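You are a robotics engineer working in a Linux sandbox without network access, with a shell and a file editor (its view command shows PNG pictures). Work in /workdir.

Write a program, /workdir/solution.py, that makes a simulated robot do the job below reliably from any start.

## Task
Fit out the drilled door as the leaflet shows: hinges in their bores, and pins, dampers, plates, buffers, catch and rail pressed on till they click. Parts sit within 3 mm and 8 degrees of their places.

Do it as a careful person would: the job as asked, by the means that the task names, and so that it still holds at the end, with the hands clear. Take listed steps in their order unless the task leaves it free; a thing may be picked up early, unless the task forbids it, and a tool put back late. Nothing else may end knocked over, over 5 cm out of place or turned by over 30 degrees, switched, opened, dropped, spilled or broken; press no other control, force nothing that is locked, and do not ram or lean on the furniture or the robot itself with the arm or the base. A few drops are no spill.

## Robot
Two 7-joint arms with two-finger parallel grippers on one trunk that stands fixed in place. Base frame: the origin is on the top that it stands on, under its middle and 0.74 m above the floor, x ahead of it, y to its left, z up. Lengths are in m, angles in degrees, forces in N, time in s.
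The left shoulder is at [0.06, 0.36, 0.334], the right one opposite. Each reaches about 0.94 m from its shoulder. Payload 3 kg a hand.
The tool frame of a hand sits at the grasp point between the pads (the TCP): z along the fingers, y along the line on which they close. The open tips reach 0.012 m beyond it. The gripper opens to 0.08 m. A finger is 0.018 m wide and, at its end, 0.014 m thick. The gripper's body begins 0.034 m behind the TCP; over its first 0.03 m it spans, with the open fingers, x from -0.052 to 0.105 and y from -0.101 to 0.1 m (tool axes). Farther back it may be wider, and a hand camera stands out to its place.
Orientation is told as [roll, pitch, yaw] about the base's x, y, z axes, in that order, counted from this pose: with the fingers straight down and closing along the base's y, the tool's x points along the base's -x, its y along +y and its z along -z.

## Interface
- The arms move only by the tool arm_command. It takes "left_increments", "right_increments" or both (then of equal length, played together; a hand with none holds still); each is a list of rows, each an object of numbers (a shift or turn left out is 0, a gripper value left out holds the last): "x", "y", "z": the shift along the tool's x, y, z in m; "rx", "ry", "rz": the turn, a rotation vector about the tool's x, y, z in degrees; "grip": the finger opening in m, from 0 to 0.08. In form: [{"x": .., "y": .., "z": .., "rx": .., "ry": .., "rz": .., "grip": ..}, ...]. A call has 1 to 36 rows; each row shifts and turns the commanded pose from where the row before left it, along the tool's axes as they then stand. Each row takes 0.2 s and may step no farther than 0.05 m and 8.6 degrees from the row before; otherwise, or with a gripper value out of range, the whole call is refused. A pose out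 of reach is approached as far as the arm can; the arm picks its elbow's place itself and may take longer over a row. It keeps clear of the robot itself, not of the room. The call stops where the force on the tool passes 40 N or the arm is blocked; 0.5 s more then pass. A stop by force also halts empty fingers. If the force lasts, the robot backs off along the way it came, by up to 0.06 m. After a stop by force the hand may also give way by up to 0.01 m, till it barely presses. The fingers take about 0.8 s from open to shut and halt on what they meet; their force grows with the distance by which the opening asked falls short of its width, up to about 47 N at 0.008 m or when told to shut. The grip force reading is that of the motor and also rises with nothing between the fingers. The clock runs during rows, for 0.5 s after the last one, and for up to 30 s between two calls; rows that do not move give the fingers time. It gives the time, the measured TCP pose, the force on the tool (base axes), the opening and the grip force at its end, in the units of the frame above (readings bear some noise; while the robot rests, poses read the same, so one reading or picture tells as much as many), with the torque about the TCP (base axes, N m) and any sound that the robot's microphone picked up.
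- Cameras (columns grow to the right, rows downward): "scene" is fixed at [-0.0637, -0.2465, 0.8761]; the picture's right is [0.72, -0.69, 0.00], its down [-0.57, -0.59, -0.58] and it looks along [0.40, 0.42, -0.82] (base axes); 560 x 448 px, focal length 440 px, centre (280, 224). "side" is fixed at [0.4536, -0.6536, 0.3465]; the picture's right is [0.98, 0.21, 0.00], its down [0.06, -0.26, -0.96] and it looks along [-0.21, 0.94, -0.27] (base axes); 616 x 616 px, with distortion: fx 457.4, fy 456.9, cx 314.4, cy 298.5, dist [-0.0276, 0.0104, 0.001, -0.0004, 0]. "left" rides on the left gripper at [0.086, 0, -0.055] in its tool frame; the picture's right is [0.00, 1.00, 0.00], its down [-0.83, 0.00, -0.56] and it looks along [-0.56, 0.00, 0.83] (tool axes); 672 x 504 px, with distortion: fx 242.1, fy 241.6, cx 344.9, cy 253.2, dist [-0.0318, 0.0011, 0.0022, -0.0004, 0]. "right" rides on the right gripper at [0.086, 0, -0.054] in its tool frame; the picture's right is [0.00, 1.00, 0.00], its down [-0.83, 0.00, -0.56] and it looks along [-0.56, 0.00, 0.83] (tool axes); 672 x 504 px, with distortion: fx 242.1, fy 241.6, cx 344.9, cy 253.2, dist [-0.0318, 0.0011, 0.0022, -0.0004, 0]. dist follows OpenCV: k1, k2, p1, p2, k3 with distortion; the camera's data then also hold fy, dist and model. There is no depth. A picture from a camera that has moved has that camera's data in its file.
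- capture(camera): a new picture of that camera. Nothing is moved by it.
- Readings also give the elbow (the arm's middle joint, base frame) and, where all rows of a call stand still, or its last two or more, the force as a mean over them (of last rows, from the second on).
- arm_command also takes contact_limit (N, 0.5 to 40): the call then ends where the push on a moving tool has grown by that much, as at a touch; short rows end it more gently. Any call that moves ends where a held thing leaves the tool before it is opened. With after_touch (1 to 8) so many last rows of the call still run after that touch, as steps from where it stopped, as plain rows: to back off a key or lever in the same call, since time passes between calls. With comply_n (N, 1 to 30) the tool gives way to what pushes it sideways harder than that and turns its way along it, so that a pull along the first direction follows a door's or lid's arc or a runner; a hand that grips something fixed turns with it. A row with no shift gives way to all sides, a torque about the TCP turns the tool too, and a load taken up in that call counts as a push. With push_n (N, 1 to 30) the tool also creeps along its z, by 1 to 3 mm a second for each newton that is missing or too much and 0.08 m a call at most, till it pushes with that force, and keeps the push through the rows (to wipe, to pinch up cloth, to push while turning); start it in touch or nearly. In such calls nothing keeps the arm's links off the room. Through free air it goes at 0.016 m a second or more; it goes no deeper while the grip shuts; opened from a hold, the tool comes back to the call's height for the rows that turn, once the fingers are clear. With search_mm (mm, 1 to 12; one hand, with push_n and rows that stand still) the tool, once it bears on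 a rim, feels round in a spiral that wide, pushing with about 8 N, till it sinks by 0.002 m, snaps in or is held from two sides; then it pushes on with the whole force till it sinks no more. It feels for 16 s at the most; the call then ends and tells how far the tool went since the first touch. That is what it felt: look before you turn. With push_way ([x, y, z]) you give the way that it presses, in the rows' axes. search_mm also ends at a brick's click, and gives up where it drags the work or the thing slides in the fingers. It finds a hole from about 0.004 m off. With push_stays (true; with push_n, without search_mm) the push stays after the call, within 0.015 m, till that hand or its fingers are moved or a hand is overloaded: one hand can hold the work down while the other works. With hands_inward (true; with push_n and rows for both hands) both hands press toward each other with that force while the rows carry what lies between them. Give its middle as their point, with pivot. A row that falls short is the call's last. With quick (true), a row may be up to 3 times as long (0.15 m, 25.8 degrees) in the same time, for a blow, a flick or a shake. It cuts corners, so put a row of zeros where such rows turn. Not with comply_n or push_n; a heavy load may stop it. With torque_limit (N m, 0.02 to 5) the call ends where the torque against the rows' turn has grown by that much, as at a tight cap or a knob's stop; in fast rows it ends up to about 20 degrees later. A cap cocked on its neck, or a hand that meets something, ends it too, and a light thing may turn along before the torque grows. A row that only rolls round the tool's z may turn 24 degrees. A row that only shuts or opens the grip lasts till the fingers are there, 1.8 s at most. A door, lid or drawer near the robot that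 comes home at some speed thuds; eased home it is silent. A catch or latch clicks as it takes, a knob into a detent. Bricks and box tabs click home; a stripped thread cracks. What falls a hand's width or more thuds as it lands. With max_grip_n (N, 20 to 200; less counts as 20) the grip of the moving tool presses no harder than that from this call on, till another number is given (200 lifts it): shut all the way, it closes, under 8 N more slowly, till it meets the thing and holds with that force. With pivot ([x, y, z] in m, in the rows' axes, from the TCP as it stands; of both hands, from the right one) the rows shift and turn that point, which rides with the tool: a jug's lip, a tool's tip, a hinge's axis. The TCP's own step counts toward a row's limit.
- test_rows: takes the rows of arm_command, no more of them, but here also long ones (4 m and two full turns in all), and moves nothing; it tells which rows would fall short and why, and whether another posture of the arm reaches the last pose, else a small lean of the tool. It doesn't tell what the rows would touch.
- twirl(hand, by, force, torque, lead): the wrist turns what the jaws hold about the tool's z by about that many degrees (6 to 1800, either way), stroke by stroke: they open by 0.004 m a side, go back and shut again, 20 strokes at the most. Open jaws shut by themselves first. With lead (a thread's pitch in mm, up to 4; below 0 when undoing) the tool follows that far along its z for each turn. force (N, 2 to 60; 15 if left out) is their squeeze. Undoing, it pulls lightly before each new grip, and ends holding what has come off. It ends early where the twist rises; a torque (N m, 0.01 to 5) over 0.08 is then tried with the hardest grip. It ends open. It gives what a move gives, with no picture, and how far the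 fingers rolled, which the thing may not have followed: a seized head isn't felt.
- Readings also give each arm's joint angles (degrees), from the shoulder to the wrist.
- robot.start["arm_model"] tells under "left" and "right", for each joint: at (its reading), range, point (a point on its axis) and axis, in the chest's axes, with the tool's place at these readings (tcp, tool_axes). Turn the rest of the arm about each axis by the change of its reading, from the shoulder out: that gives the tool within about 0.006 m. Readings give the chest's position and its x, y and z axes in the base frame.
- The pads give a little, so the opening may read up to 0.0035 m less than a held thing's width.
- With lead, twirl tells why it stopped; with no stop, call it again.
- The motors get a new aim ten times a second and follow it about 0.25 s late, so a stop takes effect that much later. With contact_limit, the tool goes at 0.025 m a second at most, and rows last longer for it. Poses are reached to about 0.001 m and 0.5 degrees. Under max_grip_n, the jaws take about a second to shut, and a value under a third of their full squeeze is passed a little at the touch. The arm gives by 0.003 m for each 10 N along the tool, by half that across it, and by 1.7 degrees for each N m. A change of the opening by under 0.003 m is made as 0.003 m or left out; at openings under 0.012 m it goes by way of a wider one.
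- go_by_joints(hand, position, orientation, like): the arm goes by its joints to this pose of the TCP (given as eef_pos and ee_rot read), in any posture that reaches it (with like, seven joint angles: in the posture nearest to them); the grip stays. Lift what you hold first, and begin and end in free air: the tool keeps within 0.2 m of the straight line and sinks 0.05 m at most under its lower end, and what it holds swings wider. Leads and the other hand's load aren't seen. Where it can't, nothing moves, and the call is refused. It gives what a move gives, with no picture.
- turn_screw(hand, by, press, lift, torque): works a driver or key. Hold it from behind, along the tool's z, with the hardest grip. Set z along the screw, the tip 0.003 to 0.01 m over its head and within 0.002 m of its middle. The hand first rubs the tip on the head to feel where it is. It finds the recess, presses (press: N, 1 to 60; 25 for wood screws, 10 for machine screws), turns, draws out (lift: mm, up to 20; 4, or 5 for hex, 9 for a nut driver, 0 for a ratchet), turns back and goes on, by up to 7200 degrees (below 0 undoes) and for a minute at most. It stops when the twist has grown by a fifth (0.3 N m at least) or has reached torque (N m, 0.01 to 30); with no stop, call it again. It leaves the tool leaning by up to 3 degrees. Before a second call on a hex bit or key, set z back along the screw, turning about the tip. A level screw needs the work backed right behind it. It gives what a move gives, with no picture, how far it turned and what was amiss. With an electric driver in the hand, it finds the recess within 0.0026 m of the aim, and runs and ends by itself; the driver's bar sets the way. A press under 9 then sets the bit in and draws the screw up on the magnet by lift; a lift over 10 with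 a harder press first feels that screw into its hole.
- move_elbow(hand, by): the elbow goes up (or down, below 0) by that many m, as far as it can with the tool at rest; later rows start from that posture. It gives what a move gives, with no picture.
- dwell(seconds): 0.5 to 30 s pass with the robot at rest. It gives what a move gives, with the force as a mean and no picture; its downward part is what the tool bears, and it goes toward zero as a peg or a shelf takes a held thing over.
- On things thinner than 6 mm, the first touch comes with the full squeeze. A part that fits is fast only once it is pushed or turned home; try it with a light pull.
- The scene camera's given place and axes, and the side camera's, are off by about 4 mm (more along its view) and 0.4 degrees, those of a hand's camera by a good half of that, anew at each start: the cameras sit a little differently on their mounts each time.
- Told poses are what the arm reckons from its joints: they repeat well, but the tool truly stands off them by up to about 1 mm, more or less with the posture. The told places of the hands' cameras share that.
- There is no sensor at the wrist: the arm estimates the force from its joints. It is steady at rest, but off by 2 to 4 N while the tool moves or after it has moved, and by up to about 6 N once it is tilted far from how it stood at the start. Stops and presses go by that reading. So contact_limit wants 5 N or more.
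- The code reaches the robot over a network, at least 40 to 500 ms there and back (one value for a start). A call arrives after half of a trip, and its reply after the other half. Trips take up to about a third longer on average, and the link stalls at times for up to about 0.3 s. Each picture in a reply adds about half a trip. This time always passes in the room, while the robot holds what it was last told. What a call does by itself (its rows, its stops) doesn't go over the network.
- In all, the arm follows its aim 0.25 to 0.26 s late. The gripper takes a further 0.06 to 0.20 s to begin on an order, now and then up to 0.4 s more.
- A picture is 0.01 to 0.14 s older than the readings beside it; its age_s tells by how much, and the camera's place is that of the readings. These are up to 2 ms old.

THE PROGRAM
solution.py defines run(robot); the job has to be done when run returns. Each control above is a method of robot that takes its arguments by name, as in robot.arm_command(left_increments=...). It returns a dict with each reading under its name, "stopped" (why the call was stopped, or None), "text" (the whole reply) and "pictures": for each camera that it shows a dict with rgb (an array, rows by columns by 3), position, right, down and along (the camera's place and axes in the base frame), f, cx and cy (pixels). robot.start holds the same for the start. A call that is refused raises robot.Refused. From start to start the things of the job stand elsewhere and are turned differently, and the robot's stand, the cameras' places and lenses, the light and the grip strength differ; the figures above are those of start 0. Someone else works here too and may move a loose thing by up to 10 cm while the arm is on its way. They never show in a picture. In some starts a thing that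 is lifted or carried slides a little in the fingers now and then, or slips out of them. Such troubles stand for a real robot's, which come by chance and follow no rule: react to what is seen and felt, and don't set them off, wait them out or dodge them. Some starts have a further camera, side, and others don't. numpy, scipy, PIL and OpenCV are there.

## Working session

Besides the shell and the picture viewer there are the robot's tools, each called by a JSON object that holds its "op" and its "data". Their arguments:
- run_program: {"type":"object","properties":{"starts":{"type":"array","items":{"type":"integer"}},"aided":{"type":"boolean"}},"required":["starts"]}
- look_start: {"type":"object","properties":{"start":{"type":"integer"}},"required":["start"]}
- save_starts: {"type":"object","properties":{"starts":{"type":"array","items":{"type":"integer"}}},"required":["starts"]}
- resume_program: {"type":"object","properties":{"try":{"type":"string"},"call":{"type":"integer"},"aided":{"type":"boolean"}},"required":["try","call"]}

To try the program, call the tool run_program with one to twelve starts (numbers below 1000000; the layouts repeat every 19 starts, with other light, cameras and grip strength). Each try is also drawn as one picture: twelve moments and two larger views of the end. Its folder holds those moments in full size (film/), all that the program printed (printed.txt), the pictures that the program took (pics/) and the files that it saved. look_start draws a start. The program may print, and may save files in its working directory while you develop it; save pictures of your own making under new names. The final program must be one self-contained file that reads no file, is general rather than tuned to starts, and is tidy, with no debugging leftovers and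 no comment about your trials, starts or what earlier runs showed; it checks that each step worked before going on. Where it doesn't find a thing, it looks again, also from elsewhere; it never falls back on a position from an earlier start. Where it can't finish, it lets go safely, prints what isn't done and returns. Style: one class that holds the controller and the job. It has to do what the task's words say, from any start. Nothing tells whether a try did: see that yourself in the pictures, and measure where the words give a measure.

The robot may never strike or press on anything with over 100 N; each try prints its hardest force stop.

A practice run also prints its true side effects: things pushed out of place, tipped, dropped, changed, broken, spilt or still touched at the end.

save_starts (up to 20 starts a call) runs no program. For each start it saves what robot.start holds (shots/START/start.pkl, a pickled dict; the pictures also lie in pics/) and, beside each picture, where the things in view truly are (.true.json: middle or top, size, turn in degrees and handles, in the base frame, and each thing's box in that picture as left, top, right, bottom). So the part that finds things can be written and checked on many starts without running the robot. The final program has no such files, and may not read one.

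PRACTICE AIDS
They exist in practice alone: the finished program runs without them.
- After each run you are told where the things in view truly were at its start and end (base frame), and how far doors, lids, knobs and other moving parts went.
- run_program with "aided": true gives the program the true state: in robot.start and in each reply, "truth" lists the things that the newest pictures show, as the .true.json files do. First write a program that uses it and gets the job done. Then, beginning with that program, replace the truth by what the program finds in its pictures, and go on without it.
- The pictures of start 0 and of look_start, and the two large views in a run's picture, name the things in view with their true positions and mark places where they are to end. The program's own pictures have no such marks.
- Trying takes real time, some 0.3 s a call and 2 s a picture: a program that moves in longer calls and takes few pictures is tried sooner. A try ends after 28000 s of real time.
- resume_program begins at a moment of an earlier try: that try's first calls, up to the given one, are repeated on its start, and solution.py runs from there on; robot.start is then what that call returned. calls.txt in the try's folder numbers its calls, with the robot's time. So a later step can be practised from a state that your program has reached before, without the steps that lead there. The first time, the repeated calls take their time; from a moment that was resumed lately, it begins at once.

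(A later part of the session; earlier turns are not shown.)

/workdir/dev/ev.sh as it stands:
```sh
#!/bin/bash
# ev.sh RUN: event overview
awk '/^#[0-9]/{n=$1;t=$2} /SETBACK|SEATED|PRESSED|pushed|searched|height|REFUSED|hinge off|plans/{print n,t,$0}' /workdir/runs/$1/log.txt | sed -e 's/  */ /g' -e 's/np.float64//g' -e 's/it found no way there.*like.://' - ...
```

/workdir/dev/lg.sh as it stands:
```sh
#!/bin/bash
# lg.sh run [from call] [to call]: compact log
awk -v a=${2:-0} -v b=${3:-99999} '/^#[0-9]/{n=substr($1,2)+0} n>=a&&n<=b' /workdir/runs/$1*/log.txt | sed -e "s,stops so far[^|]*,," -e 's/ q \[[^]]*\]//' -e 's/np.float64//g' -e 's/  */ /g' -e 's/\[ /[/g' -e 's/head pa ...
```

{"op": "run_program", "data": {"starts": [58,80,62,63,64,65,66,67,53,98,97,75], "aided": true}}

```text
start 58: the program ran to its end; ended at 1772 s after 995 calls; force stops 3, the hardest at 41 N; side effects: none; picture: runs/029_start58/film.png
truly, at the start (base frame, m): cup hinge middle [0.406, 0.508, 0.044], turned 116.0 degrees; cup hinge middle [0.325, 0.445, 0.044], turned -90.0 degrees; hinge damper middle [0.309, 0.544, 0.02], turned 105.0 degrees; cross plate middle [0.236, 0.44, 0.021], turned -90.0 degrees; hinge damper middle [0.378, 0.643, 0.011], turned 23.0 degrees; cross plate middle [0.115, 0.614, 0.012], turned 144.0 degrees; locking pin middle [0.195, -0.045, 0.024], turned -90.0 degrees; locking pin middle [0.204, -0.079, 0.015], turned 32.0 degrees; locking pin middle [0.262, -0.087, 0.015], turned 22.0 degrees; locking pin middle [0.321, -0.009, 0.015], turned 60.0 degrees; door buffer middle [0.438, 0.003, 0.016], turned 154.0 degrees; door buffer middle [0.256, -0.156, 0.016], turned 67.0 degrees; catch button middle [0.101, -0.179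, 0.009], turned 95.0 degrees; glove rail middle [0.31, -0.12, 0.04], turned 0.0 degrees; door leaflet middle [0.579, 0.187, 0.133], turned -92.0 degrees; green kit board middle [0.31, 0.195, 0.013], turned -90.0 degrees
truly, at the end (base frame, m): cup hinge middle [0.379, 0.298, 0.05], turned -90.0 degrees; cup hinge middle [0.38, 0.089, 0.05], turned -90.0 degrees; hinge damper middle [0.381, 0.298, 0.048], turned -89.0 degrees; cross plate middle [0.39, 0.089, 0.071], turned -90.0 degrees; hinge damper middle [0.382, 0.089, 0.048], turned -89.0 degrees; cross plate middle [0.39, 0.298, 0.071], turned -89.0 degrees; locking pin middle [0.374, 0.064, 0.028], turned -110.0 degrees; locking pin middle [0.372, 0.274, 0.028], turned 53.0 degrees; locking pin middle [0.374, 0.112, 0.028], turned -58.0 degrees; door buffer middle [0.2, 0.347, 0.028], turned -142.0 degrees; door buffer middle [0.203, 0.037, 0.028], turned 63.0 degrees; catch button middle [0.204, 0.192, 0.026], turned 62.0 degrees; glove rail middle [0.267, 0.193, 0.042], turned -90.0 degrees; chopstick middle [0.176, -0.57, 0.002], turned -90.0 degrees; chopstick middle [0.16, -0.57, 0.002], turned -90.0 degrees; spoon middle [0.12, -0.569, 0.003], turned -90.0 degrees
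The door is fitted out.

start 80: the program ran to its end; ended at 1677 s after 917 calls; force stops 1, the hardest at 40 N; side effects: none; picture: runs/029_start80/film.png
truly, at the start (base frame, m): cup hinge middle [0.43, 0.299, 0.044], turned -81.0 degrees; cup hinge middle [0.325, 0.295, 0.044], turned -90.0 degrees; hinge damper middle [0.44, 0.404, 0.02], turned -15.0 degrees; cross plate middle [0.25, 0.319, 0.021], turned -18.0 degrees; hinge damper middle [0.362, 0.48, 0.011], turned -127.0 degrees; cross plate middle [0.319, 0.426, 0.021], turned 159.0 degrees; locking pin middle [0.136, -0.248, 0.006], turned 93.0 degrees; locking pin middle [0.241, -0.195, 0.024], turned -90.0 degrees; locking pin middle [0.258, -0.229, 0.015], turned -118.0 degrees; locking pin middle [0.32, -0.242, 0.015], turned 14.0 degrees; door buffer middle [0.383, -0.299, 0.016], turned -136.0 degrees; door buffer middle [0.273, -0.319, 0.016], turned -29.0 degrees; catch button middle [0.218, -0.314, 0.02], turned 174.0 degrees; glove rail middle [0.31, -0.27, 0.04], turned 0.0 degrees; door leaflet middle [0.583, 0.071, 0.133], turned -91.0 degrees; drilled door middle [0.29, 0.045, 0.018], turned -90.0 degrees
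truly, at the end (base frame, m): cup hinge middle [0.379, 0.149, 0.05], turned -90.0 degrees; cup hinge middle [0.378, -0.06, 0.05], turned -90.0 degrees; hinge damper middle [0.381, -0.06, 0.048], turned -90.0 degrees; cross plate middle [0.389, 0.149, 0.071], turned -90.0 degrees; hinge damper middle [0.381, 0.149, 0.048], turned -89.0 degrees; cross plate middle [0.389, -0.06, 0.071], turned -90.0 degrees; locking pin middle [0.373, 0.126, 0.028], turned 59.0 degrees; locking pin middle [0.372, -0.036, 0.028], turned -68.0 degrees; locking pin middle [0.372, -0.084, 0.029], turned 57.0 degrees; door buffer middle [0.2, -0.11, 0.028], turned 98.0 degrees; door buffer middle [0.202, 0.2, 0.028], turned 92.0 degrees; catch button middle [0.203, 0.045, 0.026], turned 157.0 degrees; glove rail middle [0.266, 0.045, 0.042], turned -90.0 degrees; chopstick middle [0.176, -0.72, 0.002], turned -90.0 degrees; chopstick middle [0.16, -0.72, 0.002], turned -90.0 degrees
truly, parts that move: brown pizza box right front ear turns from 90 (shut) to 0 (open) degrees: -0 at the start, -0 to -0 on the way, -0 at the end
The door is fitted out.

start 62: the program ran to its end; ended at 2014 s after 1025 calls; force stops 0; side effects: none; picture: runs/029_start62/film.png
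truly, at the start (base frame, m): cup hinge middle [0.211, 0.521, 0.044], turned -74.0 degrees; cup hinge middle [0.327, 0.482, 0.044], turned 89.0 degrees; hinge damper middle [0.574, 0.454, 0.011], turned -99.0 degrees; cross plate middle [0.236, 0.44, 0.021], turned -90.0 degrees; hinge damper middle [0.274, 0.641, 0.011], turned 169.0 degrees; cross plate middle [0.447, 0.569, 0.021], turned -76.0 degrees; locking pin middle [0.342, -0.074, 0.015], turned 124.0 degrees; locking pin middle [0.326, -0.02, 0.015], turned 26.0 degrees; locking pin middle [0.141, -0.101, 0.006], turned -141.0 degrees; door buffer middle [0.385, -0.173, 0.016], turned 165.0 degrees; door buffer middle [0.437, -0.148, 0.016], turned 84.0 degrees; catch button middle [0.326, -0.2, 0.011], turned 151.0 degrees; glove rail middle [0.31, -0.12, 0.04], turned 0.0 degrees; door leaflet middle [0.576, 0.205, 0.133], turned -92.0 degrees; green kit board middle [0.31, 0.195, 0.013], turned -90.0 degrees; drilled door middle [0.29, 0.195, 0.018], turned -90.0 degrees
truly, at the end (base frame, m): cup hinge middle [0.379, 0.09, 0.05], turned -90.0 degrees; cup hinge middle [0.381, 0.301, 0.05], turned -90.0 degrees; hinge damper middle [0.382, 0.091, 0.048], turned -91.0 degrees; cross plate middle [0.392, 0.301, 0.071], turned -90.0 degrees; hinge damper middle [0.383, 0.301, 0.048], turned -90.0 degrees; cross plate middle [0.39, 0.09, 0.071], turned -91.0 degrees; locking pin middle [0.373, 0.114, 0.028], turned -38.0 degrees; locking pin middle [0.373, 0.324, 0.029], turned 128.0 degrees; door buffer middle [0.201, 0.04, 0.028], turned 171.0 degrees; door buffer middle [0.201, 0.35, 0.028], turned 104.0 degrees; catch button middle [0.203, 0.195, 0.026], turned -58.0 degrees; glove rail middle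 [0.266, 0.195, 0.042], turned -90.0 degrees; chopstick middle [0.176, -0.57, 0.002], turned -90.0 degrees; chopstick middle [0.16, -0.57, 0.002], turned -90.0 degrees; spoon middle [0.12, -0.569, 0.003], turned -90.0 degrees
The door is fitted out.

start 63: the program ran to its end; ended at 1779 s after 1038 calls; force stops 1, the hardest at 40 N; side effects: none; picture: runs/029_start63/film.png
truly, at the start (base frame, m): cup hinge middle [0.405, 0.538, 0.016], turned -14.0 degrees; cup hinge middle [0.325, 0.345, 0.044], turned -90.0 degrees; hinge damper middle [0.513, 0.381, 0.011], turned 145.0 degrees; cross plate middle [0.236, 0.34, 0.021], turned -90.0 degrees; hinge damper middle [0.27, 0.403, 0.02], turned 114.0 degrees; cross plate middle [0.226, 0.488, 0.017], turned -75.0 degrees; locking pin middle [0.328, -0.173, 0.015], turned 74.0 degrees; locking pin middle [0.176, -0.188, 0.015], turned -169.0 degrees; locking pin middle [0.287, -0.145, 0.024], turned -90.0 degrees; locking pin middle [0.238, -0.186, 0.015], turned 52.0 degrees; door buffer middle [0.525, -0.14, 0.007], turned 159.0 degrees; door buffer middle [0.431, 0.03, 0.016], turned 43.0 degrees; catch button middle [0.188, -0.253, 0.02], turned 134.0 degrees; glove rail middle [0.31, -0.22, 0.04], turned 0.0 degrees; door leaflet middle [0.587, 0.126, 0.133], turned -90.0 degrees; green kit board middle [0.31, 0.095, 0.013], turned -90.0 degrees
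truly, at the end (base frame, m): cup hinge middle [0.38, -0.011, 0.05], turned -90.0 degrees; cup hinge middle [0.379, 0.199, 0.05], turned -90.0 degrees; hinge damper middle [0.382, -0.011, 0.048], turned -90.0 degrees; cross plate middle [0.391, -0.011, 0.071], turned -91.0 degrees; hinge damper middle [0.382, 0.199, 0.048], turned -90.0 degrees; cross plate middle [0.39, 0.199, 0.071], turned -90.0 degrees; locking pin middle [0.373, -0.035, 0.028], turned 67.0 degrees; locking pin middle [0.373, 0.223, 0.028], turned -74.0 degrees; locking pin middle [0.373, 0.013, 0.028], turned -165.0 degrees; locking pin middle [0.373, 0.175, 0.028], turned 112.0 degrees; door buffer middle [0.202, -0.061, 0.028], turned 24.0 degrees; door buffer middle [0.202, 0.249, 0.028], turned 67.0 degrees; catch button middle [0.204, 0.094, 0.026], turned -3.0 degrees; glove rail middle [0.267, 0.094, 0.042], turned -90.0 degrees; chopstick middle [0.176, -0.67, 0.002], turned -90.0 degrees; chopstick middle [0.16, -0.67, 0.002], turned -90.0 degrees
The door is fitted out.

start 64: the program ran to its end; ended at 1478 s after 856 calls; force stops 0; side effects: none; picture: runs/029_start64/film.png
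truly, at the start (base frame, m): cup hinge middle [0.404, 0.327, 0.044], turned 18.0 degrees; cup hinge middle [0.325, 0.295, 0.044], turned -90.0 degrees; hinge damper middle [0.243, 0.498, 0.011], turned -132.0 degrees; cross plate middle [0.236, 0.29, 0.021], turned -90.0 degrees; hinge damper middle [0.462, 0.422, 0.02], turned -67.0 degrees; cross plate middle [0.278, 0.361, 0.021], turned -23.0 degrees; locking pin middle [0.195, -0.195, 0.024], turned -90.0 degrees; locking pin middle [0.223, -0.236, 0.015], turned 18.0 degrees; locking pin middle [0.258, -0.243, 0.015], turned 80.0 degrees; locking pin middle [0.352, -0.169, 0.015], turned -7.0 degrees; door buffer middle [0.35, -0.313, 0.016], turned 38.0 degrees; door buffer middle [0.487, -0.211, 0.007], turned -129.0 degrees; catch button middle [0.398, -0.312, 0.02], turned -179.0 degrees; glove rail middle [0.31, -0.27, 0.04], turned 0.0 degrees; door leaflet middle [0.576, 0.057, 0.133], turned -89.0 degrees; drilled door middle [0.29, 0.045, 0.018], turned -90.0 degrees
truly, at the end (base frame, m): cup hinge middle [0.378, -0.059, 0.05], turned -90.0 degrees; cup hinge middle [0.378, 0.151, 0.05], turned -91.0 degrees; hinge damper middle [0.381, 0.151, 0.048], turned -90.0 degrees; cross plate middle [0.389, -0.06, 0.071], turned -92.0 degrees; hinge damper middle [0.381, -0.06, 0.048], turned -90.0 degrees; cross plate middle [0.389, 0.151, 0.071], turned -91.0 degrees; locking pin middle [0.372, -0.036, 0.028], turned -29.0 degrees; locking pin middle [0.372, 0.174, 0.028], turned -43.0 degrees; locking pin middle [0.372, -0.084, 0.028], turned 85.0 degrees; locking pin middle [0.372, 0.126, 0.028], turned 86.0 degrees; door buffer middle [0.201, -0.11, 0.028], turned -93.0 degrees; door buffer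 middle [0.201, 0.2, 0.028], turned -131.0 degrees; catch button middle [0.203, 0.045, 0.026], turned -173.0 degrees; glove rail middle [0.266, 0.045, 0.042], turned -90.0 degrees; chopstick middle [0.176, -0.72, 0.002], turned -90.0 degrees; chopstick middle [0.16, -0.72, 0.002], turned -90.0 degrees
The door is fitted out.

start 65: the program ran to its end; ended at 2097 s after 974 calls; force stops 2, the hardest at 41 N; side effects: none; picture: runs/029_start65/film.png
truly, at the start (base frame, m): cup hinge middle [0.383, 0.437, 0.044], turned 33.0 degrees; cup hinge middle [0.325, 0.345, 0.044], turned -90.0 degrees; hinge damper middle [0.434, 0.265, 0.02], turned -25.0 degrees; cross plate middle [0.236, 0.34, 0.021], turned -90.0 degrees; hinge damper middle [0.258, 0.534, 0.011], turned 84.0 degrees; cross plate middle [0.21, 0.454, 0.021], turned -123.0 degrees; locking pin middle [0.164, -0.19, 0.015], turned 173.0 degrees; locking pin middle [0.348, -0.187, 0.015], turned -72.0 degrees; locking pin middle [0.234, -0.181, 0.015], turned 34.0 degrees; locking pin middle [0.325, -0.117, 0.015], turned -174.0 degrees; door buffer middle [0.432, -0.007, 0.016], turned -20.0 degrees; door buffer middle [0.275, -0.277, 0.016], turned -159.0 degrees; catch button middle [0.351, -0.307, 0.011], turned 56.0 degrees; glove rail middle [0.31, -0.22, 0.04], turned 0.0 degrees; door leaflet middle [0.587, 0.091, 0.133], turned -90.0 degrees
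truly, at the end (base frame, m): cup hinge middle [0.378, 0.203, 0.05], turned -89.0 degrees; cup hinge middle [0.379, -0.007, 0.05], turned -90.0 degrees; hinge damper middle [0.381, -0.007, 0.048], turned -90.0 degrees; cross plate middle [0.389, -0.007, 0.071], turned -91.0 degrees; hinge damper middle [0.381, 0.203, 0.048], turned -89.0 degrees; cross plate middle [0.389, 0.203, 0.071], turned -90.0 degrees; locking pin middle [0.372, 0.016, 0.028], turned -77.0 degrees; locking pin middle [0.372, 0.226, 0.028], turned -50.0 degrees; locking pin middle [0.372, -0.032, 0.028], turned 104.0 degrees; locking pin middle [0.372, 0.178, 0.028], turned 135.0 degrees; door buffer middle [0.2, 0.252, 0.028], turned 120.0 degrees; door buffer middle [0.201, -0.058, 0.028], turned 117.0 degrees; catch button middle [0.203, 0.097, 0.026], turned -49.0 degrees; glove rail middle [0.266, 0.097, 0.042], turned -90.0 degrees; chopstick middle [0.176, -0.67, 0.002], turned -90.0 degrees; chopstick middle [0.16, -0.67, 0.002], turned -90.0 degrees
The door is fitted out.

start 66: the program ran to its end; ended at 1411 s after 867 calls; force stops 0; side effects: none; picture: runs/029_start66/film.png
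truly, at the start (base frame, m): cup hinge middle [0.198, 0.598, 0.038], turned 166.0 degrees; cup hinge middle [0.34, 0.444, 0.044], turned -86.0 degrees; hinge damper middle [0.454, 0.473, 0.02], turned 126.0 degrees; cross plate middle [0.236, 0.44, 0.021], turned -90.0 degrees; hinge damper middle [0.434, 0.527, 0.02], turned -47.0 degrees; cross plate middle [0.353, 0.669, 0.012], turned 48.0 degrees; locking pin middle [0.235, -0.088, 0.015], turned 143.0 degrees; locking pin middle [0.241, -0.045, 0.024], turned -90.0 degrees; locking pin middle [0.338, -0.004, 0.015], turned 50.0 degrees; locking pin middle [0.345, -0.079, 0.015], turned 99.0 degrees; door buffer middle [0.29, -0.234, 0.007], turned 167.0 degrees; door buffer middle [0.142, -0.133, 0.007], turned 113.0 degrees; catch button middle [0.42, -0.165, 0.02], turned 161.0 degrees; glove rail middle [0.31, -0.12, 0.04], turned 0.0 degrees; door leaflet middle [0.565, 0.195, 0.133], turned -90.0 degrees; green kit board middle [0.31, 0.195, 0.013], turned -90.0 degrees
truly, at the end (base frame, m): cup hinge middle [0.38, 0.09, 0.05], turned -90.0 degrees; cup hinge middle [0.38, 0.3, 0.05], turned -90.0 degrees; hinge damper middle [0.382, 0.09, 0.048], turned -91.0 degrees; cross plate middle [0.391, 0.3, 0.071], turned -90.0 degrees; hinge damper middle [0.382, 0.3, 0.048], turned -90.0 degrees; cross plate middle [0.391, 0.09, 0.071], turned -90.0 degrees; locking pin middle [0.373, 0.114, 0.028], turned -120.0 degrees; locking pin middle [0.373, 0.066, 0.028], turned -59.0 degrees; locking pin middle [0.373, 0.324, 0.028], turned -90.0 degrees; locking pin middle [0.373, 0.276, 0.029], turned 144.0 degrees; door buffer middle [0.201, 0.35, 0.028], turned 91.0 degrees; door buffer middle [0.202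, 0.04, 0.028], turned 176.0 degrees; catch button middle [0.203, 0.195, 0.026], turned -64.0 degrees; glove rail middle [0.266, 0.195, 0.042], turned -90.0 degrees; chopstick middle [0.176, -0.57, 0.002], turned -90.0 degrees; chopstick middle [0.16, -0.57, 0.002], turned -90.0 degrees
The door is fitted out.

start 67: the program ran to its end; ended at 1787 s after 933 calls; force stops 0; side effects: none; picture: runs/029_start67/film.png
truly, at the start (base frame, m): cup hinge middle [0.375, 0.514, 0.035], turned 60.0 degrees; cup hinge middle [0.325, 0.345, 0.044], turned -90.0 degrees; hinge damper middle [0.2, 0.422, 0.02], turned 31.0 degrees; cross plate middle [0.236, 0.34, 0.021], turned -90.0 degrees; hinge damper middle [0.101, 0.506, 0.011], turned 104.0 degrees; cross plate middle [0.4, 0.365, 0.021], turned -127.0 degrees; locking pin middle [0.177, -0.173, 0.015], turned -9.0 degrees; locking pin middle [0.351, -0.118, 0.015], turned -67.0 degrees; locking pin middle [0.208, -0.174, 0.015], turned -51.0 degrees; locking pin middle [0.324, -0.168, 0.015], turned -9.0 degrees; door buffer middle [0.453, -0.17, 0.016], turned -166.0 degrees; door buffer middle [0.504, -0.207, 0.007], turned 158.0 degrees; catch button middle [0.439, -0.093, 0.02], turned 108.0 degrees; glove rail middle [0.31, -0.22, 0.04], turned 0.0 degrees; door leaflet middle [0.572, 0.11, 0.133], turned -92.0 degrees; green kit board middle [0.31, 0.095, 0.013], turned -90.0 degrees
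truly, at the end (base frame, m): cup hinge middle [0.379, -0.009, 0.05], turned -89.0 degrees; cup hinge middle [0.379, 0.201, 0.05], turned -90.0 degrees; hinge damper middle [0.382, 0.201, 0.048], turned -90.0 degrees; cross plate middle [0.39, -0.009, 0.071], turned -90.0 degrees; hinge damper middle [0.382, -0.009, 0.048], turned -89.0 degrees; cross plate middle [0.391, 0.201, 0.071], turned -90.0 degrees; locking pin middle [0.372, -0.033, 0.028], turned -116.0 degrees; locking pin middle [0.372, 0.014, 0.028], turned 98.0 degrees; locking pin middle [0.372, 0.177, 0.028], turned 66.0 degrees; door buffer middle [0.201, -0.06, 0.028], turned -6.0 degrees; door buffer middle [0.201, 0.25, 0.028], turned -91.0 degrees; catch button middle [0.203, 0.095, 0.026], turned -179.0 degrees; glove rail middle [0.266, 0.095, 0.042], turned -90.0 degrees; chopstick middle [0.176, -0.67, 0.002], turned -90.0 degrees; chopstick middle [0.16, -0.67, 0.002], turned -90.0 degrees; spoon middle [0.12, -0.669, 0.003], turned -90.0 degrees
truly, parts that move: brown pizza box right front ear turns from 90 (shut) to 0 (open) degrees: -0 at the start, -0 to -0 on the way, -0 at the end
The door is fitted out.

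start 53: the program ran to its end; ended at 1714 s after 944 calls; force stops 0; side effects: none; picture: runs/029_start53/film.png
truly, at the start (base frame, m): cup hinge middle [0.385, 0.535, 0.035], turned -35.0 degrees; cup hinge middle [0.325, 0.345, 0.044], turned -90.0 degrees; hinge damper middle [0.149, 0.449, 0.018], turned -48.0 degrees; cross plate middle [0.222, 0.383, 0.021], turned 121.0 degrees; hinge damper middle [0.505, 0.361, 0.011], turned 107.0 degrees; cross plate middle [0.245, 0.476, 0.021], turned -137.0 degrees; locking pin middle [0.224, -0.172, 0.015], turned 127.0 degrees; locking pin middle [0.292, -0.174, 0.015], turned 170.0 degrees; locking pin middle [0.287, -0.145, 0.024], turned -90.0 degrees; locking pin middle [0.343, -0.19, 0.015], turned 101.0 degrees; door buffer middle [0.508, -0.152, 0.007], turned 42.0 degrees; door buffer middle [0.425, -0.042, 0.016], turned 124.0 degrees; catch button middle [0.261, -0.278, 0.02], turned -55.0 degrees; glove rail middle [0.31, -0.22, 0.04], turned 0.0 degrees; door leaflet middle [0.583, 0.097, 0.133], turned -90.0 degrees; drilled door middle [0.29, 0.095, 0.018], turned -90.0 degrees
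truly, at the end (base frame, m): cup hinge middle [0.378, -0.009, 0.05], turned -90.0 degrees; cup hinge middle [0.378, 0.2, 0.05], turned -90.0 degrees; hinge damper middle [0.381, -0.009, 0.048], turned -90.0 degrees; cross plate middle [0.389, -0.009, 0.071], turned -90.0 degrees; hinge damper middle [0.38, 0.2, 0.048], turned -92.0 degrees; cross plate middle [0.389, 0.2, 0.071], turned -90.0 degrees; locking pin middle [0.372, 0.225, 0.028], turned -82.0 degrees; locking pin middle [0.372, -0.033, 0.028], turned 40.0 degrees; locking pin middle [0.372, 0.015, 0.028], turned -15.0 degrees; locking pin middle [0.372, 0.177, 0.028], turned 87.0 degrees; door buffer middle [0.2, -0.06, 0.028], turned 1.0 degrees; door buffer middle [0.2, 0.25, 0.028], turned 118.0 degrees; catch button middle [0.202, 0.095, 0.026], turned -144.0 degrees; glove rail middle [0.265, 0.096, 0.042], turned -90.0 degrees; chopstick middle [0.176, -0.67, 0.002], turned -90.0 degrees; chopstick middle [0.16, -0.67, 0.002], turned -90.0 degrees
The door is fitted out.

start 98: the program ran to its end; ended at 1626 s after 898 calls; force stops 0; side effects: none; picture: runs/029_start98/film.png
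truly, at the start (base frame, m): cup hinge middle [0.305, 0.364, 0.035], turned 69.0 degrees; cup hinge middle [0.325, 0.145, 0.044], turned -90.0 degrees; hinge damper middle [0.503, 0.346, 0.011], turned -67.0 degrees; cross plate middle [0.236, 0.14, 0.021], turned -90.0 degrees; hinge damper middle [0.411, 0.218, 0.02], turned 32.0 degrees; cross plate middle [0.221, 0.245, 0.021], turned -166.0 degrees; locking pin middle [0.352, -0.313, 0.015], turned -83.0 degrees; locking pin middle [0.321, -0.378, 0.015], turned -115.0 degrees; locking pin middle [0.207, -0.381, 0.015], turned 157.0 degrees; locking pin middle [0.333, -0.345, 0.024], turned -90.0 degrees; door buffer middle [0.487, -0.368, 0.007], turned -150.0 degrees; door buffer middle [0.289, -0.518, 0.01], turned 19.0 degrees; catch button middle [0.367, -0.494, 0.011], turned 9.0 degrees; glove rail middle [0.31, -0.42, 0.04], turned 0.0 degrees; door leaflet middle [0.581, -0.099, 0.133], turned -91.0 degrees
truly, at the end (base frame, m): cup hinge middle [0.379, -0.211, 0.05], turned -90.0 degrees; cup hinge middle [0.381, 0.0, 0.05], turned -90.0 degrees; hinge damper middle [0.382, -0.211, 0.048], turned -90.0 degrees; cross plate middle [0.392, 0.0, 0.071], turned -90.0 degrees; hinge damper middle [0.383, 0.0, 0.048], turned -90.0 degrees; cross plate middle [0.39, -0.211, 0.071], turned -90.0 degrees; locking pin middle [0.374, 0.024, 0.028], turned -66.0 degrees; locking pin middle [0.372, -0.234, 0.028], turned 18.0 degrees; locking pin middle [0.374, -0.024, 0.028], turned 64.0 degrees; locking pin middle [0.373, -0.186, 0.028], turned -16.0 degrees; door buffer middle [0.201, -0.259, 0.028], turned -148.0 degrees; door buffer middle [0.203, 0.051, 0.028], turned 119.0 degrees; catch button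 middle [0.204, -0.104, 0.026], turned 114.0 degrees; glove rail middle [0.267, -0.105, 0.042], turned 90.0 degrees
The door is fitted out.

start 97: the program ran to its end; ended at 1736 s after 934 calls; force stops 0; side effects: none; picture: runs/029_start97/film.png
truly, at the start (base frame, m): cup hinge middle [0.484, 0.429, 0.035], turned 140.0 degrees; cup hinge middle [0.358, 0.231, 0.044], turned 98.0 degrees; hinge damper middle [0.346, 0.449, 0.011], turned 136.0 degrees; cross plate middle [0.242, 0.279, 0.021], turned 21.0 degrees; hinge damper middle [0.359, 0.365, 0.02], turned -141.0 degrees; cross plate middle [0.46, 0.281, 0.021], turned 61.0 degrees; locking pin middle [0.315, -0.28, 0.015], turned -91.0 degrees; locking pin middle [0.331, -0.215, 0.015], turned -92.0 degrees; locking pin middle [0.206, -0.287, 0.015], turned 167.0 degrees; locking pin middle [0.275, -0.292, 0.015], turned -118.0 degrees; door buffer middle [0.438, -0.047, 0.016], turned -105.0 degrees; door buffer middle [0.421, -0.286, 0.016], turned 166.0 degrees; catch button middle [0.332, -0.397, 0.011], turned 89.0 degrees; glove rail middle [0.31, -0.32, 0.04], turned 0.0 degrees; door leaflet middle [0.571, -0.014, 0.133], turned -90.0 degrees; green kit board middle [0.31, -0.005, 0.013], turned -90.0 degrees
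truly, at the end (base frame, m): cup hinge middle [0.38, -0.111, 0.05], turned -90.0 degrees; cup hinge middle [0.379, 0.099, 0.05], turned -90.0 degrees; hinge damper middle [0.381, 0.099, 0.048], turned -90.0 degrees; cross plate middle [0.39, 0.099, 0.071], turned -90.0 degrees; hinge damper middle [0.382, -0.111, 0.048], turned -90.0 degrees; cross plate middle [0.392, -0.111, 0.071], turned -90.0 degrees; locking pin middle [0.372, -0.135, 0.029], turned 93.0 degrees; locking pin middle [0.372, 0.075, 0.028], turned 13.0 degrees; locking pin middle [0.372, 0.123, 0.028], turned -39.0 degrees; locking pin middle [0.372, -0.087, 0.029], turned -64.0 degrees; door buffer middle [0.2, 0.149, 0.028], turned -15.0 degrees; door buffer middle [0.2, -0.161, 0.028], turned 6.0 degrees; catch button middle [0.202, -0.006, 0.026], turned 13.0 degrees; glove rail middle [0.265, -0.006, 0.042], turned -90.0 degrees; chopstick middle [0.176, -0.77, 0.002], turned -90.0 degrees; chopstick middle [0.16, -0.77, 0.002], turned -90.0 degrees
The door is fitted out.

start 75: the program ran to its end; ended at 2374 s after 1094 calls; force stops 1, the hardest at 40 N; side effects: none; picture: runs/029_start75/film.png
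truly, at the start (base frame, m): cup hinge middle [0.511, 0.43, 0.035], turned 27.0 degrees; cup hinge middle [0.336, 0.374, 0.044], turned 82.0 degrees; hinge damper middle [0.311, 0.487, 0.016], turned -170.0 degrees; cross plate middle [0.236, 0.34, 0.021], turned -90.0 degrees; hinge damper middle [0.349, 0.537, 0.011], turned 80.0 degrees; cross plate middle [0.209, 0.432, 0.021], turned -52.0 degrees; locking pin middle [0.187, -0.175, 0.015], turned -164.0 degrees; locking pin middle [0.226, -0.182, 0.015], turned 164.0 degrees; locking pin middle [0.259, -0.191, 0.015], turned -140.0 degrees; locking pin middle [0.336, -0.17, 0.015], turned 118.0 degrees; door buffer middle [0.281, -0.286, 0.016], turned -31.0 degrees; door buffer middle [0.329, -0.296, 0.007], turned -86.0 degrees; catch button middle [0.429, -0.239, 0.02], turned -27.0 degrees; glove rail middle [0.31, -0.22, 0.04], turned 0.0 degrees; door leaflet middle [0.577, 0.104, 0.133], turned -89.0 degrees; green kit board middle [0.31, 0.095, 0.013], turned -90.0 degrees
truly, at the end (base frame, m): cup hinge middle [0.38, -0.009, 0.05], turned -90.0 degrees; cup hinge middle [0.38, 0.201, 0.05], turned -89.0 degrees; hinge damper middle [0.382, -0.009, 0.048], turned -90.0 degrees; cross plate middle [0.39, -0.009, 0.071], turned -90.0 degrees; hinge damper middle [0.382, 0.201, 0.048], turned -88.0 degrees; cross plate middle [0.391, 0.201, 0.071], turned -89.0 degrees; locking pin middle [0.373, 0.177, 0.028], turned -50.0 degrees; locking pin middle [0.373, -0.033, 0.028], turned 63.0 degrees; locking pin middle [0.373, 0.015, 0.028], turned -53.0 degrees; locking pin middle [0.373, 0.225, 0.028], turned -63.0 degrees; door buffer middle [0.201, -0.059, 0.028], turned 88.0 degrees; door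 buffer middle [0.201, 0.251, 0.028], turned -149.0 degrees; catch button middle [0.203, 0.096, 0.026], turned 18.0 degrees; glove rail middle [0.266, 0.096, 0.042], turned -90.0 degrees; chopstick middle [0.176, -0.67, 0.002], turned -90.0 degrees; chopstick middle [0.16, -0.67, 0.002], turned -90.0 degrees
The door is fitted out.
```

```bash
cd /workdir; cp -r dev/src dev/src_029; cat runs/029_start*/log.txt | grep SETBACK | sed -e 's/^ *//' | sort | uniq -c | sort -rn; for s in 58 80 62 63 64 65 66 67 53 98 97 75; do echo "== $s"; W=150 dev/ev.sh 029_start$s | grep -E "SETBACK|PRESSED|False" | grep -v "no free way" | sed -e 's/#- go_by_joints.*//' ; done
```

```text
     17 SETBACK no free way for the left arm
      5 SETBACK no place to look from
      5 SETBACK no free way for the right arm
      4 SETBACK the pin does not click
      3 SETBACK the rail is not seen between the fingers
      3 SETBACK the rail does not go in
      3 SETBACK the pin has slipped away
      3 SETBACK the pin has been moved
      2 SETBACK the pin is not where it was
      2 SETBACK the fingers do not close on the plate
      2 SETBACK the buffer has slipped away
      2 SETBACK the buffer has been moved
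      1 SETBACK the right hand is stopped on its way
      1 SETBACK the plate is not where it was
      1 SETBACK the hand does not get where it should
      1 SETBACK the fingers do not close on the pin
      1 SETBACK the damper has slipped away
      1 SETBACK the buffer is not where it was
      1 SETBACK no damper within reach
      1 SETBACK no catch within reach
== 58
 plan pin; height 9.94 of 12.3; pushed 4.49 [0.6 1.9] 0;#305 t566 SEATED pin False
#318 t584 PRESSED pin 4.36 0 False
#328 t605 SETBACK the pin does not click
#345 t638 PRESSED pin 0.76 1 False
 plan rail; height 5.99 of 11; pushed 3.38 [2.3 3.9] 0;#934 t1666 SETBACK the rail does not go in
#950 t1695 SETBACK the rail is not seen between the fingers
== 80
 plan pin; plan pin; height 5.97 of 12.3; pushed 3.12 [ 0.6 -1.9] 0;#373 t731 SEATED pin False
#383 t744 PRESSED pin 0.78 1 False
 plan pin;#400 t786 SETBACK the pin has been moved
#481 t930 SETBACK no place to look from
 height 1.88 of 9.1; pushed 1.47 [0.9 0.2] 0;#743 t1381 SEATED buffer False
#754 t1399 PRESSED buffer 0.41 1 False
== 62
#208 t452 SETBACK the pin has slipped away
 plan pin; plan pin;#325 t684 SETBACK the pin has slipped away
 plan pin;#530 t1090 SETBACK the fingers do not close on the pin
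== 63
 plan pin; plan pin; height 8.18 of 12.3; pushed 3.35 [-0.4 2.3] 0;#240 t442 SEATED pin False
#254 t461 PRESSED pin 0.57 1 False
 plan pin; plan pin; height 9.87 of 12.3; pushed 3.29 [ 0.2 -0.3] 0;#344 t622 SEATED pin False
#355 t635 PRESSED pin 0.29 1 False
 plan pin; height 11.91 of 12.3; pushed 4.26 [ 0.4 -1.8] 0;#389 t692 SEATED pin False
#398 t703 PRESSED pin 0.78 1 False
 plan damper; height 42.6 of 48; pushed 1.26 [ 0.2 -0.6] 0;#561 t962 SEATED damper False
#572 t982 PRESSED damper -0.09 1 False
 plan plate;#600 t1027 SETBACK the fingers do not close on the plate
#642 t1089 SETBACK the plate is not where it was
 plan plate;#682 t1198 SETBACK the fingers do not close on the plate
 plan rail; height 6.85 of 11; height hop [0. 2.3 0. ] 6.64; height hop [-0. -2.3 0. ] 6.24; pushed 6.54 [ 0.2 -3. ] 0;#969 t1677 SETBACK the rail doe
#983 t1703 SETBACK the rail is not seen between the fingers
== 64
 plan damper; height 2.05 of 48; pushed 1.55 [ 1. -0.2] 0;#465 t814 SEATED damper False
#474 t830 PRESSED damper 0.27 1 False
 plan catch; height 1.58 of 12; pushed -0.42 [0.6 1.2] 0;#806 t1395 SEATED catch False
#818 t1411 PRESSED catch 0.13 1 False
== 65
 plan pin; plan pin; height 9.26 of 12.3; pushed 3.86 [0.2 2. ] 0;#213 t496 SEATED pin False
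#226 t518 PRESSED pin 4.18 0 False
#236 t540 SETBACK the pin does not click
#252 t573 PRESSED pin 0.61 1 False
 plan pin; plan pin; height 12.05 of 12.3; searched 5.16 [-0.1 -1.2]; pushed 3.4 [0.7 0.6] 0;#345 t770 SEATED pin False
#357 t790 PRESSED pin 4.62 0 False
#367 t816 SETBACK the pin does not click
#376 t834 PRESSED pin 0.23 1 False
 plan buffer; plan buffer; height 6.66 of 9.1; searched -1.04 [ 0.5 -1. ]; pushed -1.14 [ 0.6 -0.7] 0;#806 t1745 SEATED buffer False
#815 t1760 PRESSED buffer 0.18 1 False
== 66
 plan pin; plan pin;#316 t546 SETBACK no place to look from
#317 t548 SETBACK no place to look from
== 67
 plan pin;#239 t487 SETBACK the pin has been moved
 plan pin; plan pin;#319 t634 SETBACK no place to look from
#341 t670 SETBACK the pin is not where it was
 plan pin; plan pin; height 8.35 of 12.3; pushed 4.3 [0.8 1. ] 0;#522 t1034 SEATED pin False
#535 t1054 PRESSED pin -0.1 1 False
 plan damper;#557 t1094 SETBACK the damper has slipped away
 plan buffer;#737 t1427 SETBACK the buffer has slipped away
== 53
#540 t1008 SETBACK no damper within reach
== 98
 plan pin;#172 t345 SETBACK the hand does not get where it should
 plan pin;#279 t546 SETBACK the pin has been moved
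#424 t802 SETBACK the pin is not where it was
#821 t1491 SETBACK no catch within reach
== 97
 plan pin; plan pin; height 12.5 of 12.3; pushed 3.53 [-0.3 0.3] 0;#328 t641 SEATED pin False
#337 t653 PRESSED pin 1.04 1 False
 plan damper; height 47.25 of 48; searched 35.11 [-3.2 1.2]; pushed 34.3 [-3.4 1. ] 0;#522 t993 SEATED damper False
#531 t1010 PRESSED damper 0.84 1 False
 plan buffer; height 8.64 of 9.1; searched -0.73 [ 2.9 -0.4]; pushed -1.04 [ 3. -0.7] 0;#780 t1457 SEATED buffer False
#792 t1475 PRESSED buffer 2.35 1 False
 plan rail; height 4.3 of 11; pushed 3.52 [ 1.5 -0.2] 0;#873 t1631 SETBACK the rail does not go in
#887 t1660 SETBACK the rail is not seen between the fingers
== 75
 plan pin; plan pin; height 7.43 of 12.3; pushed 6.08 [0.1 1.8] 0;#227 t523 SEATED pin False
#240 t546 PRESSED pin 5.53 0 False
#250 t568 SETBACK the pin does not click
#268 t608 PRESSED pin 0.29 1 False
#316 t709 SETBACK the pin has slipped away
 plan damper;#574 t1259 SETBACK no place to look from
 plan buffer; plan buffer;#783 t1718 SETBACK the buffer has slipped away
 plan buffer;#876 t1915 SETBACK the buffer has been moved
#891 t1948 SETBACK the buffer is not where it was
 plan buffer;#927 t2042 SETBACK the buffer has been moved
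 plan buffer;#949 t2091 SETBACK the right hand is stopped on its way
```

```bash
cd /workdir; for s in 58 63 97; do echo "== $s"; awk '/plans rail/{p=1} p' runs/029_start$s/log.txt| grep -E "load rail|SETBACK|TRUTH|pushed|height|refit door" | sed -e 's/np.float64//g' -e 's/  */ /g' | cut -c1-150; done; W=200 dev/lg.sh 029_start65 205 253 | grep -v -E "CHECKPOINT|view |J err"
```

```text
== 58
 load rail 1 69.36 [-0.9 0.9 -2.4] [ 0.9 0.2 -0.5]
 TRUTH rail [268. 196. 115.] yaw -90.0 tilt 1 mine-true [-1.3 0.3 -2.2] my tilt 1 yaw -90
 refit door [-0.5 -0.2 -0.7] [0. 0. 0.] 334.84 360.13
 TRUTH rail [268. 194. 69.] yaw -90.0 tilt 2 mine-true [-1.2 0.7 -1.6] my tilt 0 yaw -90
 height 5.99 of 11
 pushed 3.38 [2.3 3.9] 0
 SETBACK the rail does not go in
 refit door [-0.4 -2. 0. ] [0. 0. 0.2] 2004.02 2578.44
 load rail 1 80.37 [ 0.6 -0.2 1.6] [-3.4 -1.5 1.3]
 load rail 2 34.06 [-0.3 -1.4 -1.2] [-4.8 -0.6 1.1]
 SETBACK the rail is not seen between the fingers
 load rail 1 96.52 [-0.1 0.4 -0.3] [-0.2 0.1 -0.2]
 load rail 2 85.33 [-0.9 1.9 -2.5] [-2.5 0.9 0.4]
 TRUTH rail [326. -37. 152.] yaw 155.0 tilt 36 mine-true [ 2.1 -0.2 1.6] my tilt 36 yaw -217
 refit door [-0.1 0.9 0.1] [ 0. 0. -0.] 334.97 361.87
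 TRUTH rail [268. 193. 64.] yaw -89.0 tilt 1 mine-true [-1.5 0.5 1.9] my tilt 0 yaw -90
 height 9.69 of 11
 height hop [0. 2.3 0. ] 8.06
 height hop [-0. -2.3 0. ] 4.59
 pushed 1.38 [-1.5 -0.6] 1
 refit door [ 0.3 -1.9 0. ] [-0. 0. 0.3] 366.02 414.15
 TRUTH rail [267. 193. 42.] yaw -90.0 tilt 0 mine-true [-0.6 -1.4 -0.5] my tilt 0 yaw -89
== 63
 load rail 1 83.12 [ 0.1 2.8 -3.1] [-1. -1.3 0.4]
 TRUTH rail [262. 116. 115.] yaw -90.0 tilt 2 mine-true [ 0.1 1.7 -2.7] my tilt 2 yaw -90
 refit door [-1.6 -1.6 2.2] [ 0. 0. -0.] 212.19 357.9
 TRUTH rail [262. 95. 68.] yaw -90.0 tilt 2 mine-true [-0.2 1.7 -2. ] my tilt 0 yaw -90
 height 6.85 of 11
 height hop [0. 2.3 0. ] 6.64
 height hop [-0. -2.3 0. ] 6.24
 pushed 6.54 [ 0.2 -3. ] 0
 SETBACK the rail does not go in
 refit door [ 1.7 -0.5 -0. ] [-0. -0. -0.] 869.44 3001.35
 load rail 1 97.54 [-0.2 0.3 -0.4] [-0.7 -1.2 0. ]
 load rail 1 -0.28 [-0.6 -4.3 3.7] [ 1.1 -0.3 -0. ]
 SETBACK the rail is not seen between the fingers
 load rail 1 101.33 [ 0. -0.6 0.1] [ 0.6 -0.1 -0.1]
 load rail 2 113.59 [-0.1 -1.8 -2.8] [1.2 0.8 0.4]
 TRUTH rail [329. 40. 149.] yaw 46.0 tilt 21 mine-true [ 0.1 -0.5 0.8] my tilt 22 yaw 50
 refit door [-0.5 1. -1.8] [-0. -0. 0.] 310.26 334.67
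 TRUTH rail [269. 94. 68.] yaw -90.0 tilt 0 mine-true [-1. 1. 0.5] my tilt 0 yaw -90
 height 11.07 of 11
 height hop [0. 2.3 0. ] 10.87
 height hop [-0. -2.3 0. ] 10.77
 height hop [-2. 1.2 0. ] 9.07
 height hop [ 2. -1.2 0. ] 11.07
 height hop [-2. -1.1 0. ] 1.38
 pushed -0.11 [-2.1 -0.6] 1
 refit door [-0.1 -0.3 0.1] [-0. -0. 0.1] 331.22 352.9
 TRUTH rail [267. 94. 42.] yaw -90.0 tilt 0 mine-true [ 0.8 1.6 -0.2] my tilt 0 yaw -90
== 97
 load rail 1 64.71 [ 0.8 -4.3 -0.7] [ 1.8 -2.7 -0.8]
 TRUTH rail [263. -9. 118.] yaw -91.0 tilt 4 mine-true [-0.2 -1.5 -2.9] my tilt 3 yaw -91
 refit door [ 0.7 -2.3 3.9] [-0. -0. 0.] 230.37 267.76
 TRUTH rail [262. -6. 69.] yaw -90.0 tilt 1 mine-true [-1.1 -0.4 -2.6] my tilt 0 yaw -90
 height 4.3 of 11
 pushed 3.52 [ 1.5 -0.2] 0
 SETBACK the rail does not go in
 refit door [ 2. 0.8 -0. ] [ 0. 0. -0.1] 678.43 2623.85
 load rail 1 84.31 [-0.1 -0.4 0.8] [ 0.7 -1.5 -0.2]
 load rail 1 12.54 [-0.2 0. 2.7] [0.6 0.3 0.9]
 SETBACK the rail is not seen between the fingers
 load rail 1 93.33 [-0.2 0.2 -0.1] [ 0.5 -0.8 -0.3]
 load rail 2 96.12 [ 2.2 0.6 -2.6] [ 3.1 -0.2 0.5]
 TRUTH rail [330. 45. 152.] yaw 40.0 tilt 23 mine-true [-0.8 -0.5 -0.1] my tilt 24 yaw 45
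 refit door [ 1.2 0.4 -1.2] [ 0. -0. 0.1] 195.92 260.48
 TRUTH rail [266. -8. 71.] yaw -90.0 tilt 1 mine-true [ 0.4 0.5 -0.4] my tilt 1 yaw -90
 height 8.09 of 11
 height hop [0. 2.3 0. ] 8.77
 height hop [-0. -2.3 0. ] 8.28
 height hop [-2. 1.2 0. ] -1.32
 pushed -2.91 [-2. 1.1] 1
 refit door [-0.1 1.7 -0.3] [ 0. 0. -0.] 200.99 286.62
 TRUTH rail [265. -6. 42.] yaw -90.0 tilt 0 mine-true [3.1 0.2 2.1] my tilt 0 yaw -90
#206 t479 R [1.1 -0.8 9.5] x1 -> [370.2 228.7 62.4] [0.7 0.5 104.4] F [0.5 1.5 1.3] gap 10.2 
#207 t482 R [-0.5 -0.3 19.9] x10 {cl: 8} -> [370.5 229.1 53.8] [0.7 0.5 104.4] F [0.4 1.5 3.3] gap 10.2 row 7 (right hand): TOUCH
 height 9.26 of 12.3
#208 t484 R [0. 0. 0.] x8 {'push_n': 14, 'push_way': [-0.01, -0.01, 1.0]} -> [370.6 229.4 50.7] [0.6 0.5 104.4] F [-3. -1.5 14.1] gap 10.0 
#209 t487 R [0.3 0.6 0. ] x8 {'push_n': 14, 'push_way': [-0.01, -0.01, 1.0]} -> [370.3 229.6 50.6] [0.5 0.5 104.3] F [-2. -1.3 14.3] gap 10.2 
#210 t490 R [0. 0. 0.] x8 {'push_n': 26, 'push_way': [-0.01, -0.01, 1.0]} -> [370.1 230.8 48.6] [0.5 0.4 104.3] F [-4.6 -4. 24.9] gap 10.2 
#211 t492 R [0.3 0.5 0. ] x8 {'push_n': 26, 'push_way': [-0.01, -0.01, 1.0]} -> [370.2 230.9 48.4] [0.4 0.4 104.3] F [-3.3 -3.6 25.3] gap 10.2 
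 pushed 3.86 [0.2 2. ] 0
#212 t494 R [0 0 0] x1 [17.7] -> [370.1 230.9 48.4] [0.4 0.3 104.3] F [-0.4 0.8 2.1] gap 17.2 
#213 t496 R [0. 0. -35.] x3 -> [369.6 228.5 70.6] [0.9 0.5 104.3] F [0. 1. 1.7] gap 17.2 
 refit door [-0.1 0.2 0. ] [-0. -0. 0.] 305.38 383.56
 TRUTH pin [372. 225. 32.] yaw -49.0 tilt 4 mine-true [-0. -0.3 -4.6] my tilt 0 yaw -90
 SEATED pin False
#215 t498 R [0 0 0] x1 [0.0] -> [369.7 228.5 70.5] [0.9 0.5 104.3] F [0.1 1. 1.8] gap 0.0 
#216 t499 R [-4.5 -1.1 -5. ] x1 -> [369.5 233. 75.6] [-0.2 -0.7 104.8] F [1.4 -0.4 1.2] gap 0.0 
 refit door [0.3 -0. 0.1] [-0. -0. 0.] 305.18 396.63
#218 t501 R [0.1 -0.4 10.8] x1 -> [369.2 233.3 64.8] [0.1 -1.4 104.9] F [0.6 0.1 2. ] gap 0.0 
#219 t503 R [0.3 -0.7 -0. ] x1 -> [370.5 233. 65. ] [-0.2 -0.7 104.8] F [0.8 0.6 1.9] gap 0.0 
#220 t504 R [-0.3 0.5 0.2] x1 -> [370.5 233.1 65.1] [0.3 -1. 105.4] F [1.2 0.5 2.1] gap 0.0 
#221 t506 R [0.1 0.5 20.6] x11 {cl: 7} -> [370. 233.4 55.3] [-0.1 -1.1 104.9] F [1.3 -0.2 4.1] gap 0.0 row 8 (right hand): TOUCH
#222 t509 R [0. 0. 0.] x8 {'push_n': 18, 'push_way': [0.02, 0.0, 1.0]} -> [370.4 233.8 54.9] [-0.1 -1. 104.8] F [-1.6 -5.8 17.7] gap 0.0 
#223 t512 R [0.7 0.6 -0. ] x8 {'push_n': 18, 'push_way': [0.02, 0.0, 1.0]} -> [370.5 233.9 55. ] [-0.3 -1.1 104.8] F [0.3 -4. 18.4] gap 0.0 
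#224 t514 R [0. 0. 0.] x8 {'push_n': 30, 'push_way': [0.02, 0.01, 1.0]} -> [370.8 234.3 54.4] [-0.4 -1.1 104.8] F [-1.5 -6.4 29.6] gap 0.0 
#225 t517 R [0.2 0.1 8. ] x9 -> [371. 234.7 54.7] [-0.3 -0.8 104.7] F [-1.6 -1.3 7.1] gap 0.2 | row 8 (right hand): the force on the tool passed its limit at 41 N (the readings are from after the stop
#226 t518 R [-0.4 -0.2 -30. ] x2 -> [371.3 233.8 83.9] [-0.4 -1. 104.7] F [-0.5 1.6 0.3] gap 0.0 
 PRESSED pin 4.18 0 False
#227 t520 R [-0.4 -0.1 -20.4] x2 -> [371.7 234.1 104.3] [-0.4 -1. 104.7] F [1. 1.7 1.7] gap 0.0 
#231 t530 L [0 0 0] x1 [80.0] -> [335.5 635. 381.1] [-0.1 -0.2 44.9] F [0. -0.1 -3.8] gap 80.0 
 inspect pin pin 52.02 1.0 [371.5 226.5 32.2]
 SETBACK the pin does not click
#239 t547 R [0 0 0] x1 [0.0] -> [335.1 -635.4 380.9] [0. -0.2 -45. ] F [-1.2 -1.2 0.7] gap 0.0 
#243 t556 R [0.1 0.8 28.8] x2 -> [368.9 233. 75.3] [-0.1 -1.1 104.8] F [2. -1.4 1.9] gap 0.0 
 refit door [0.1 0.6 0.1] [-0. -0. -0.1] 303.8 394.29
#245 t558 R [-0.2 -1.4 10.4] x1 -> [370.7 233.9 64.9] [-0.1 -1.1 104.8] F [-0.1 -1.2 -0.1] gap 0.0 
#246 t560 R [0. 0.6 0. ] x1 -> [369.6 234.5 65. ] [0.1 -0.6 105.3] F [0.2 -1.3 0.5] gap 0.0 
#247 t561 R [0.9 -0.4 0.1] x1 -> [370.8 232.9 65.2] [0.4 -1.3 104.7] F [-1.5 -1. 0.8] gap 0.0 
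#248 t563 R [-0.6 0.3 20.6] x11 {cl: 7} -> [371.3 233.9 54.6] [-0.1 -1. 104.7] F [1.6 1.5 2.5] gap 0.0 | row 8 (right hand): TOUCH
#249 t566 R [0. 0. 0.] x8 {'push_n': 18, 'push_way': [0.02, 0.0, 1.0]} -> [371.3 234.2 54.1] [-0.3 -1. 104.7] F [-0.3 -4.1 19.3] gap 0.2 
#250 t569 R [0.7 0.5 -0. ] x8 {'push_n': 18, 'push_way': [0.02, 0.01, 1.0]} -> [370.9 234.3 54.2] [-0.3 -1.1 104.8] F [-0.8 -0.6 16.7] gap 0.2 
#251 t571 R [0. 0. 0.] x8 {'push_n': 30, 'push_way': [0.02, 0.01, 1.0]} -> [371.5 234.8 51.2] [-0.4 -0.9 104.7] F [-2.9 -8.3 29.8] gap 0.2 heard: snap | 
#252 t573 R [-0.5 -0.2 -30. ] x3 -> [370.1 233. 66.2] [-0.4 -0.9 104.7] F [0.2 0.4 1.9] gap 0.0 
 PRESSED pin 0.61 1 False
#253 t575 R [-0.8 -0.3 -48.8] x4 -> [370.7 232.6 114.8] [-0.4 -1. 104.7] F [-0.4 1.1 1.5] gap 0.0 
```

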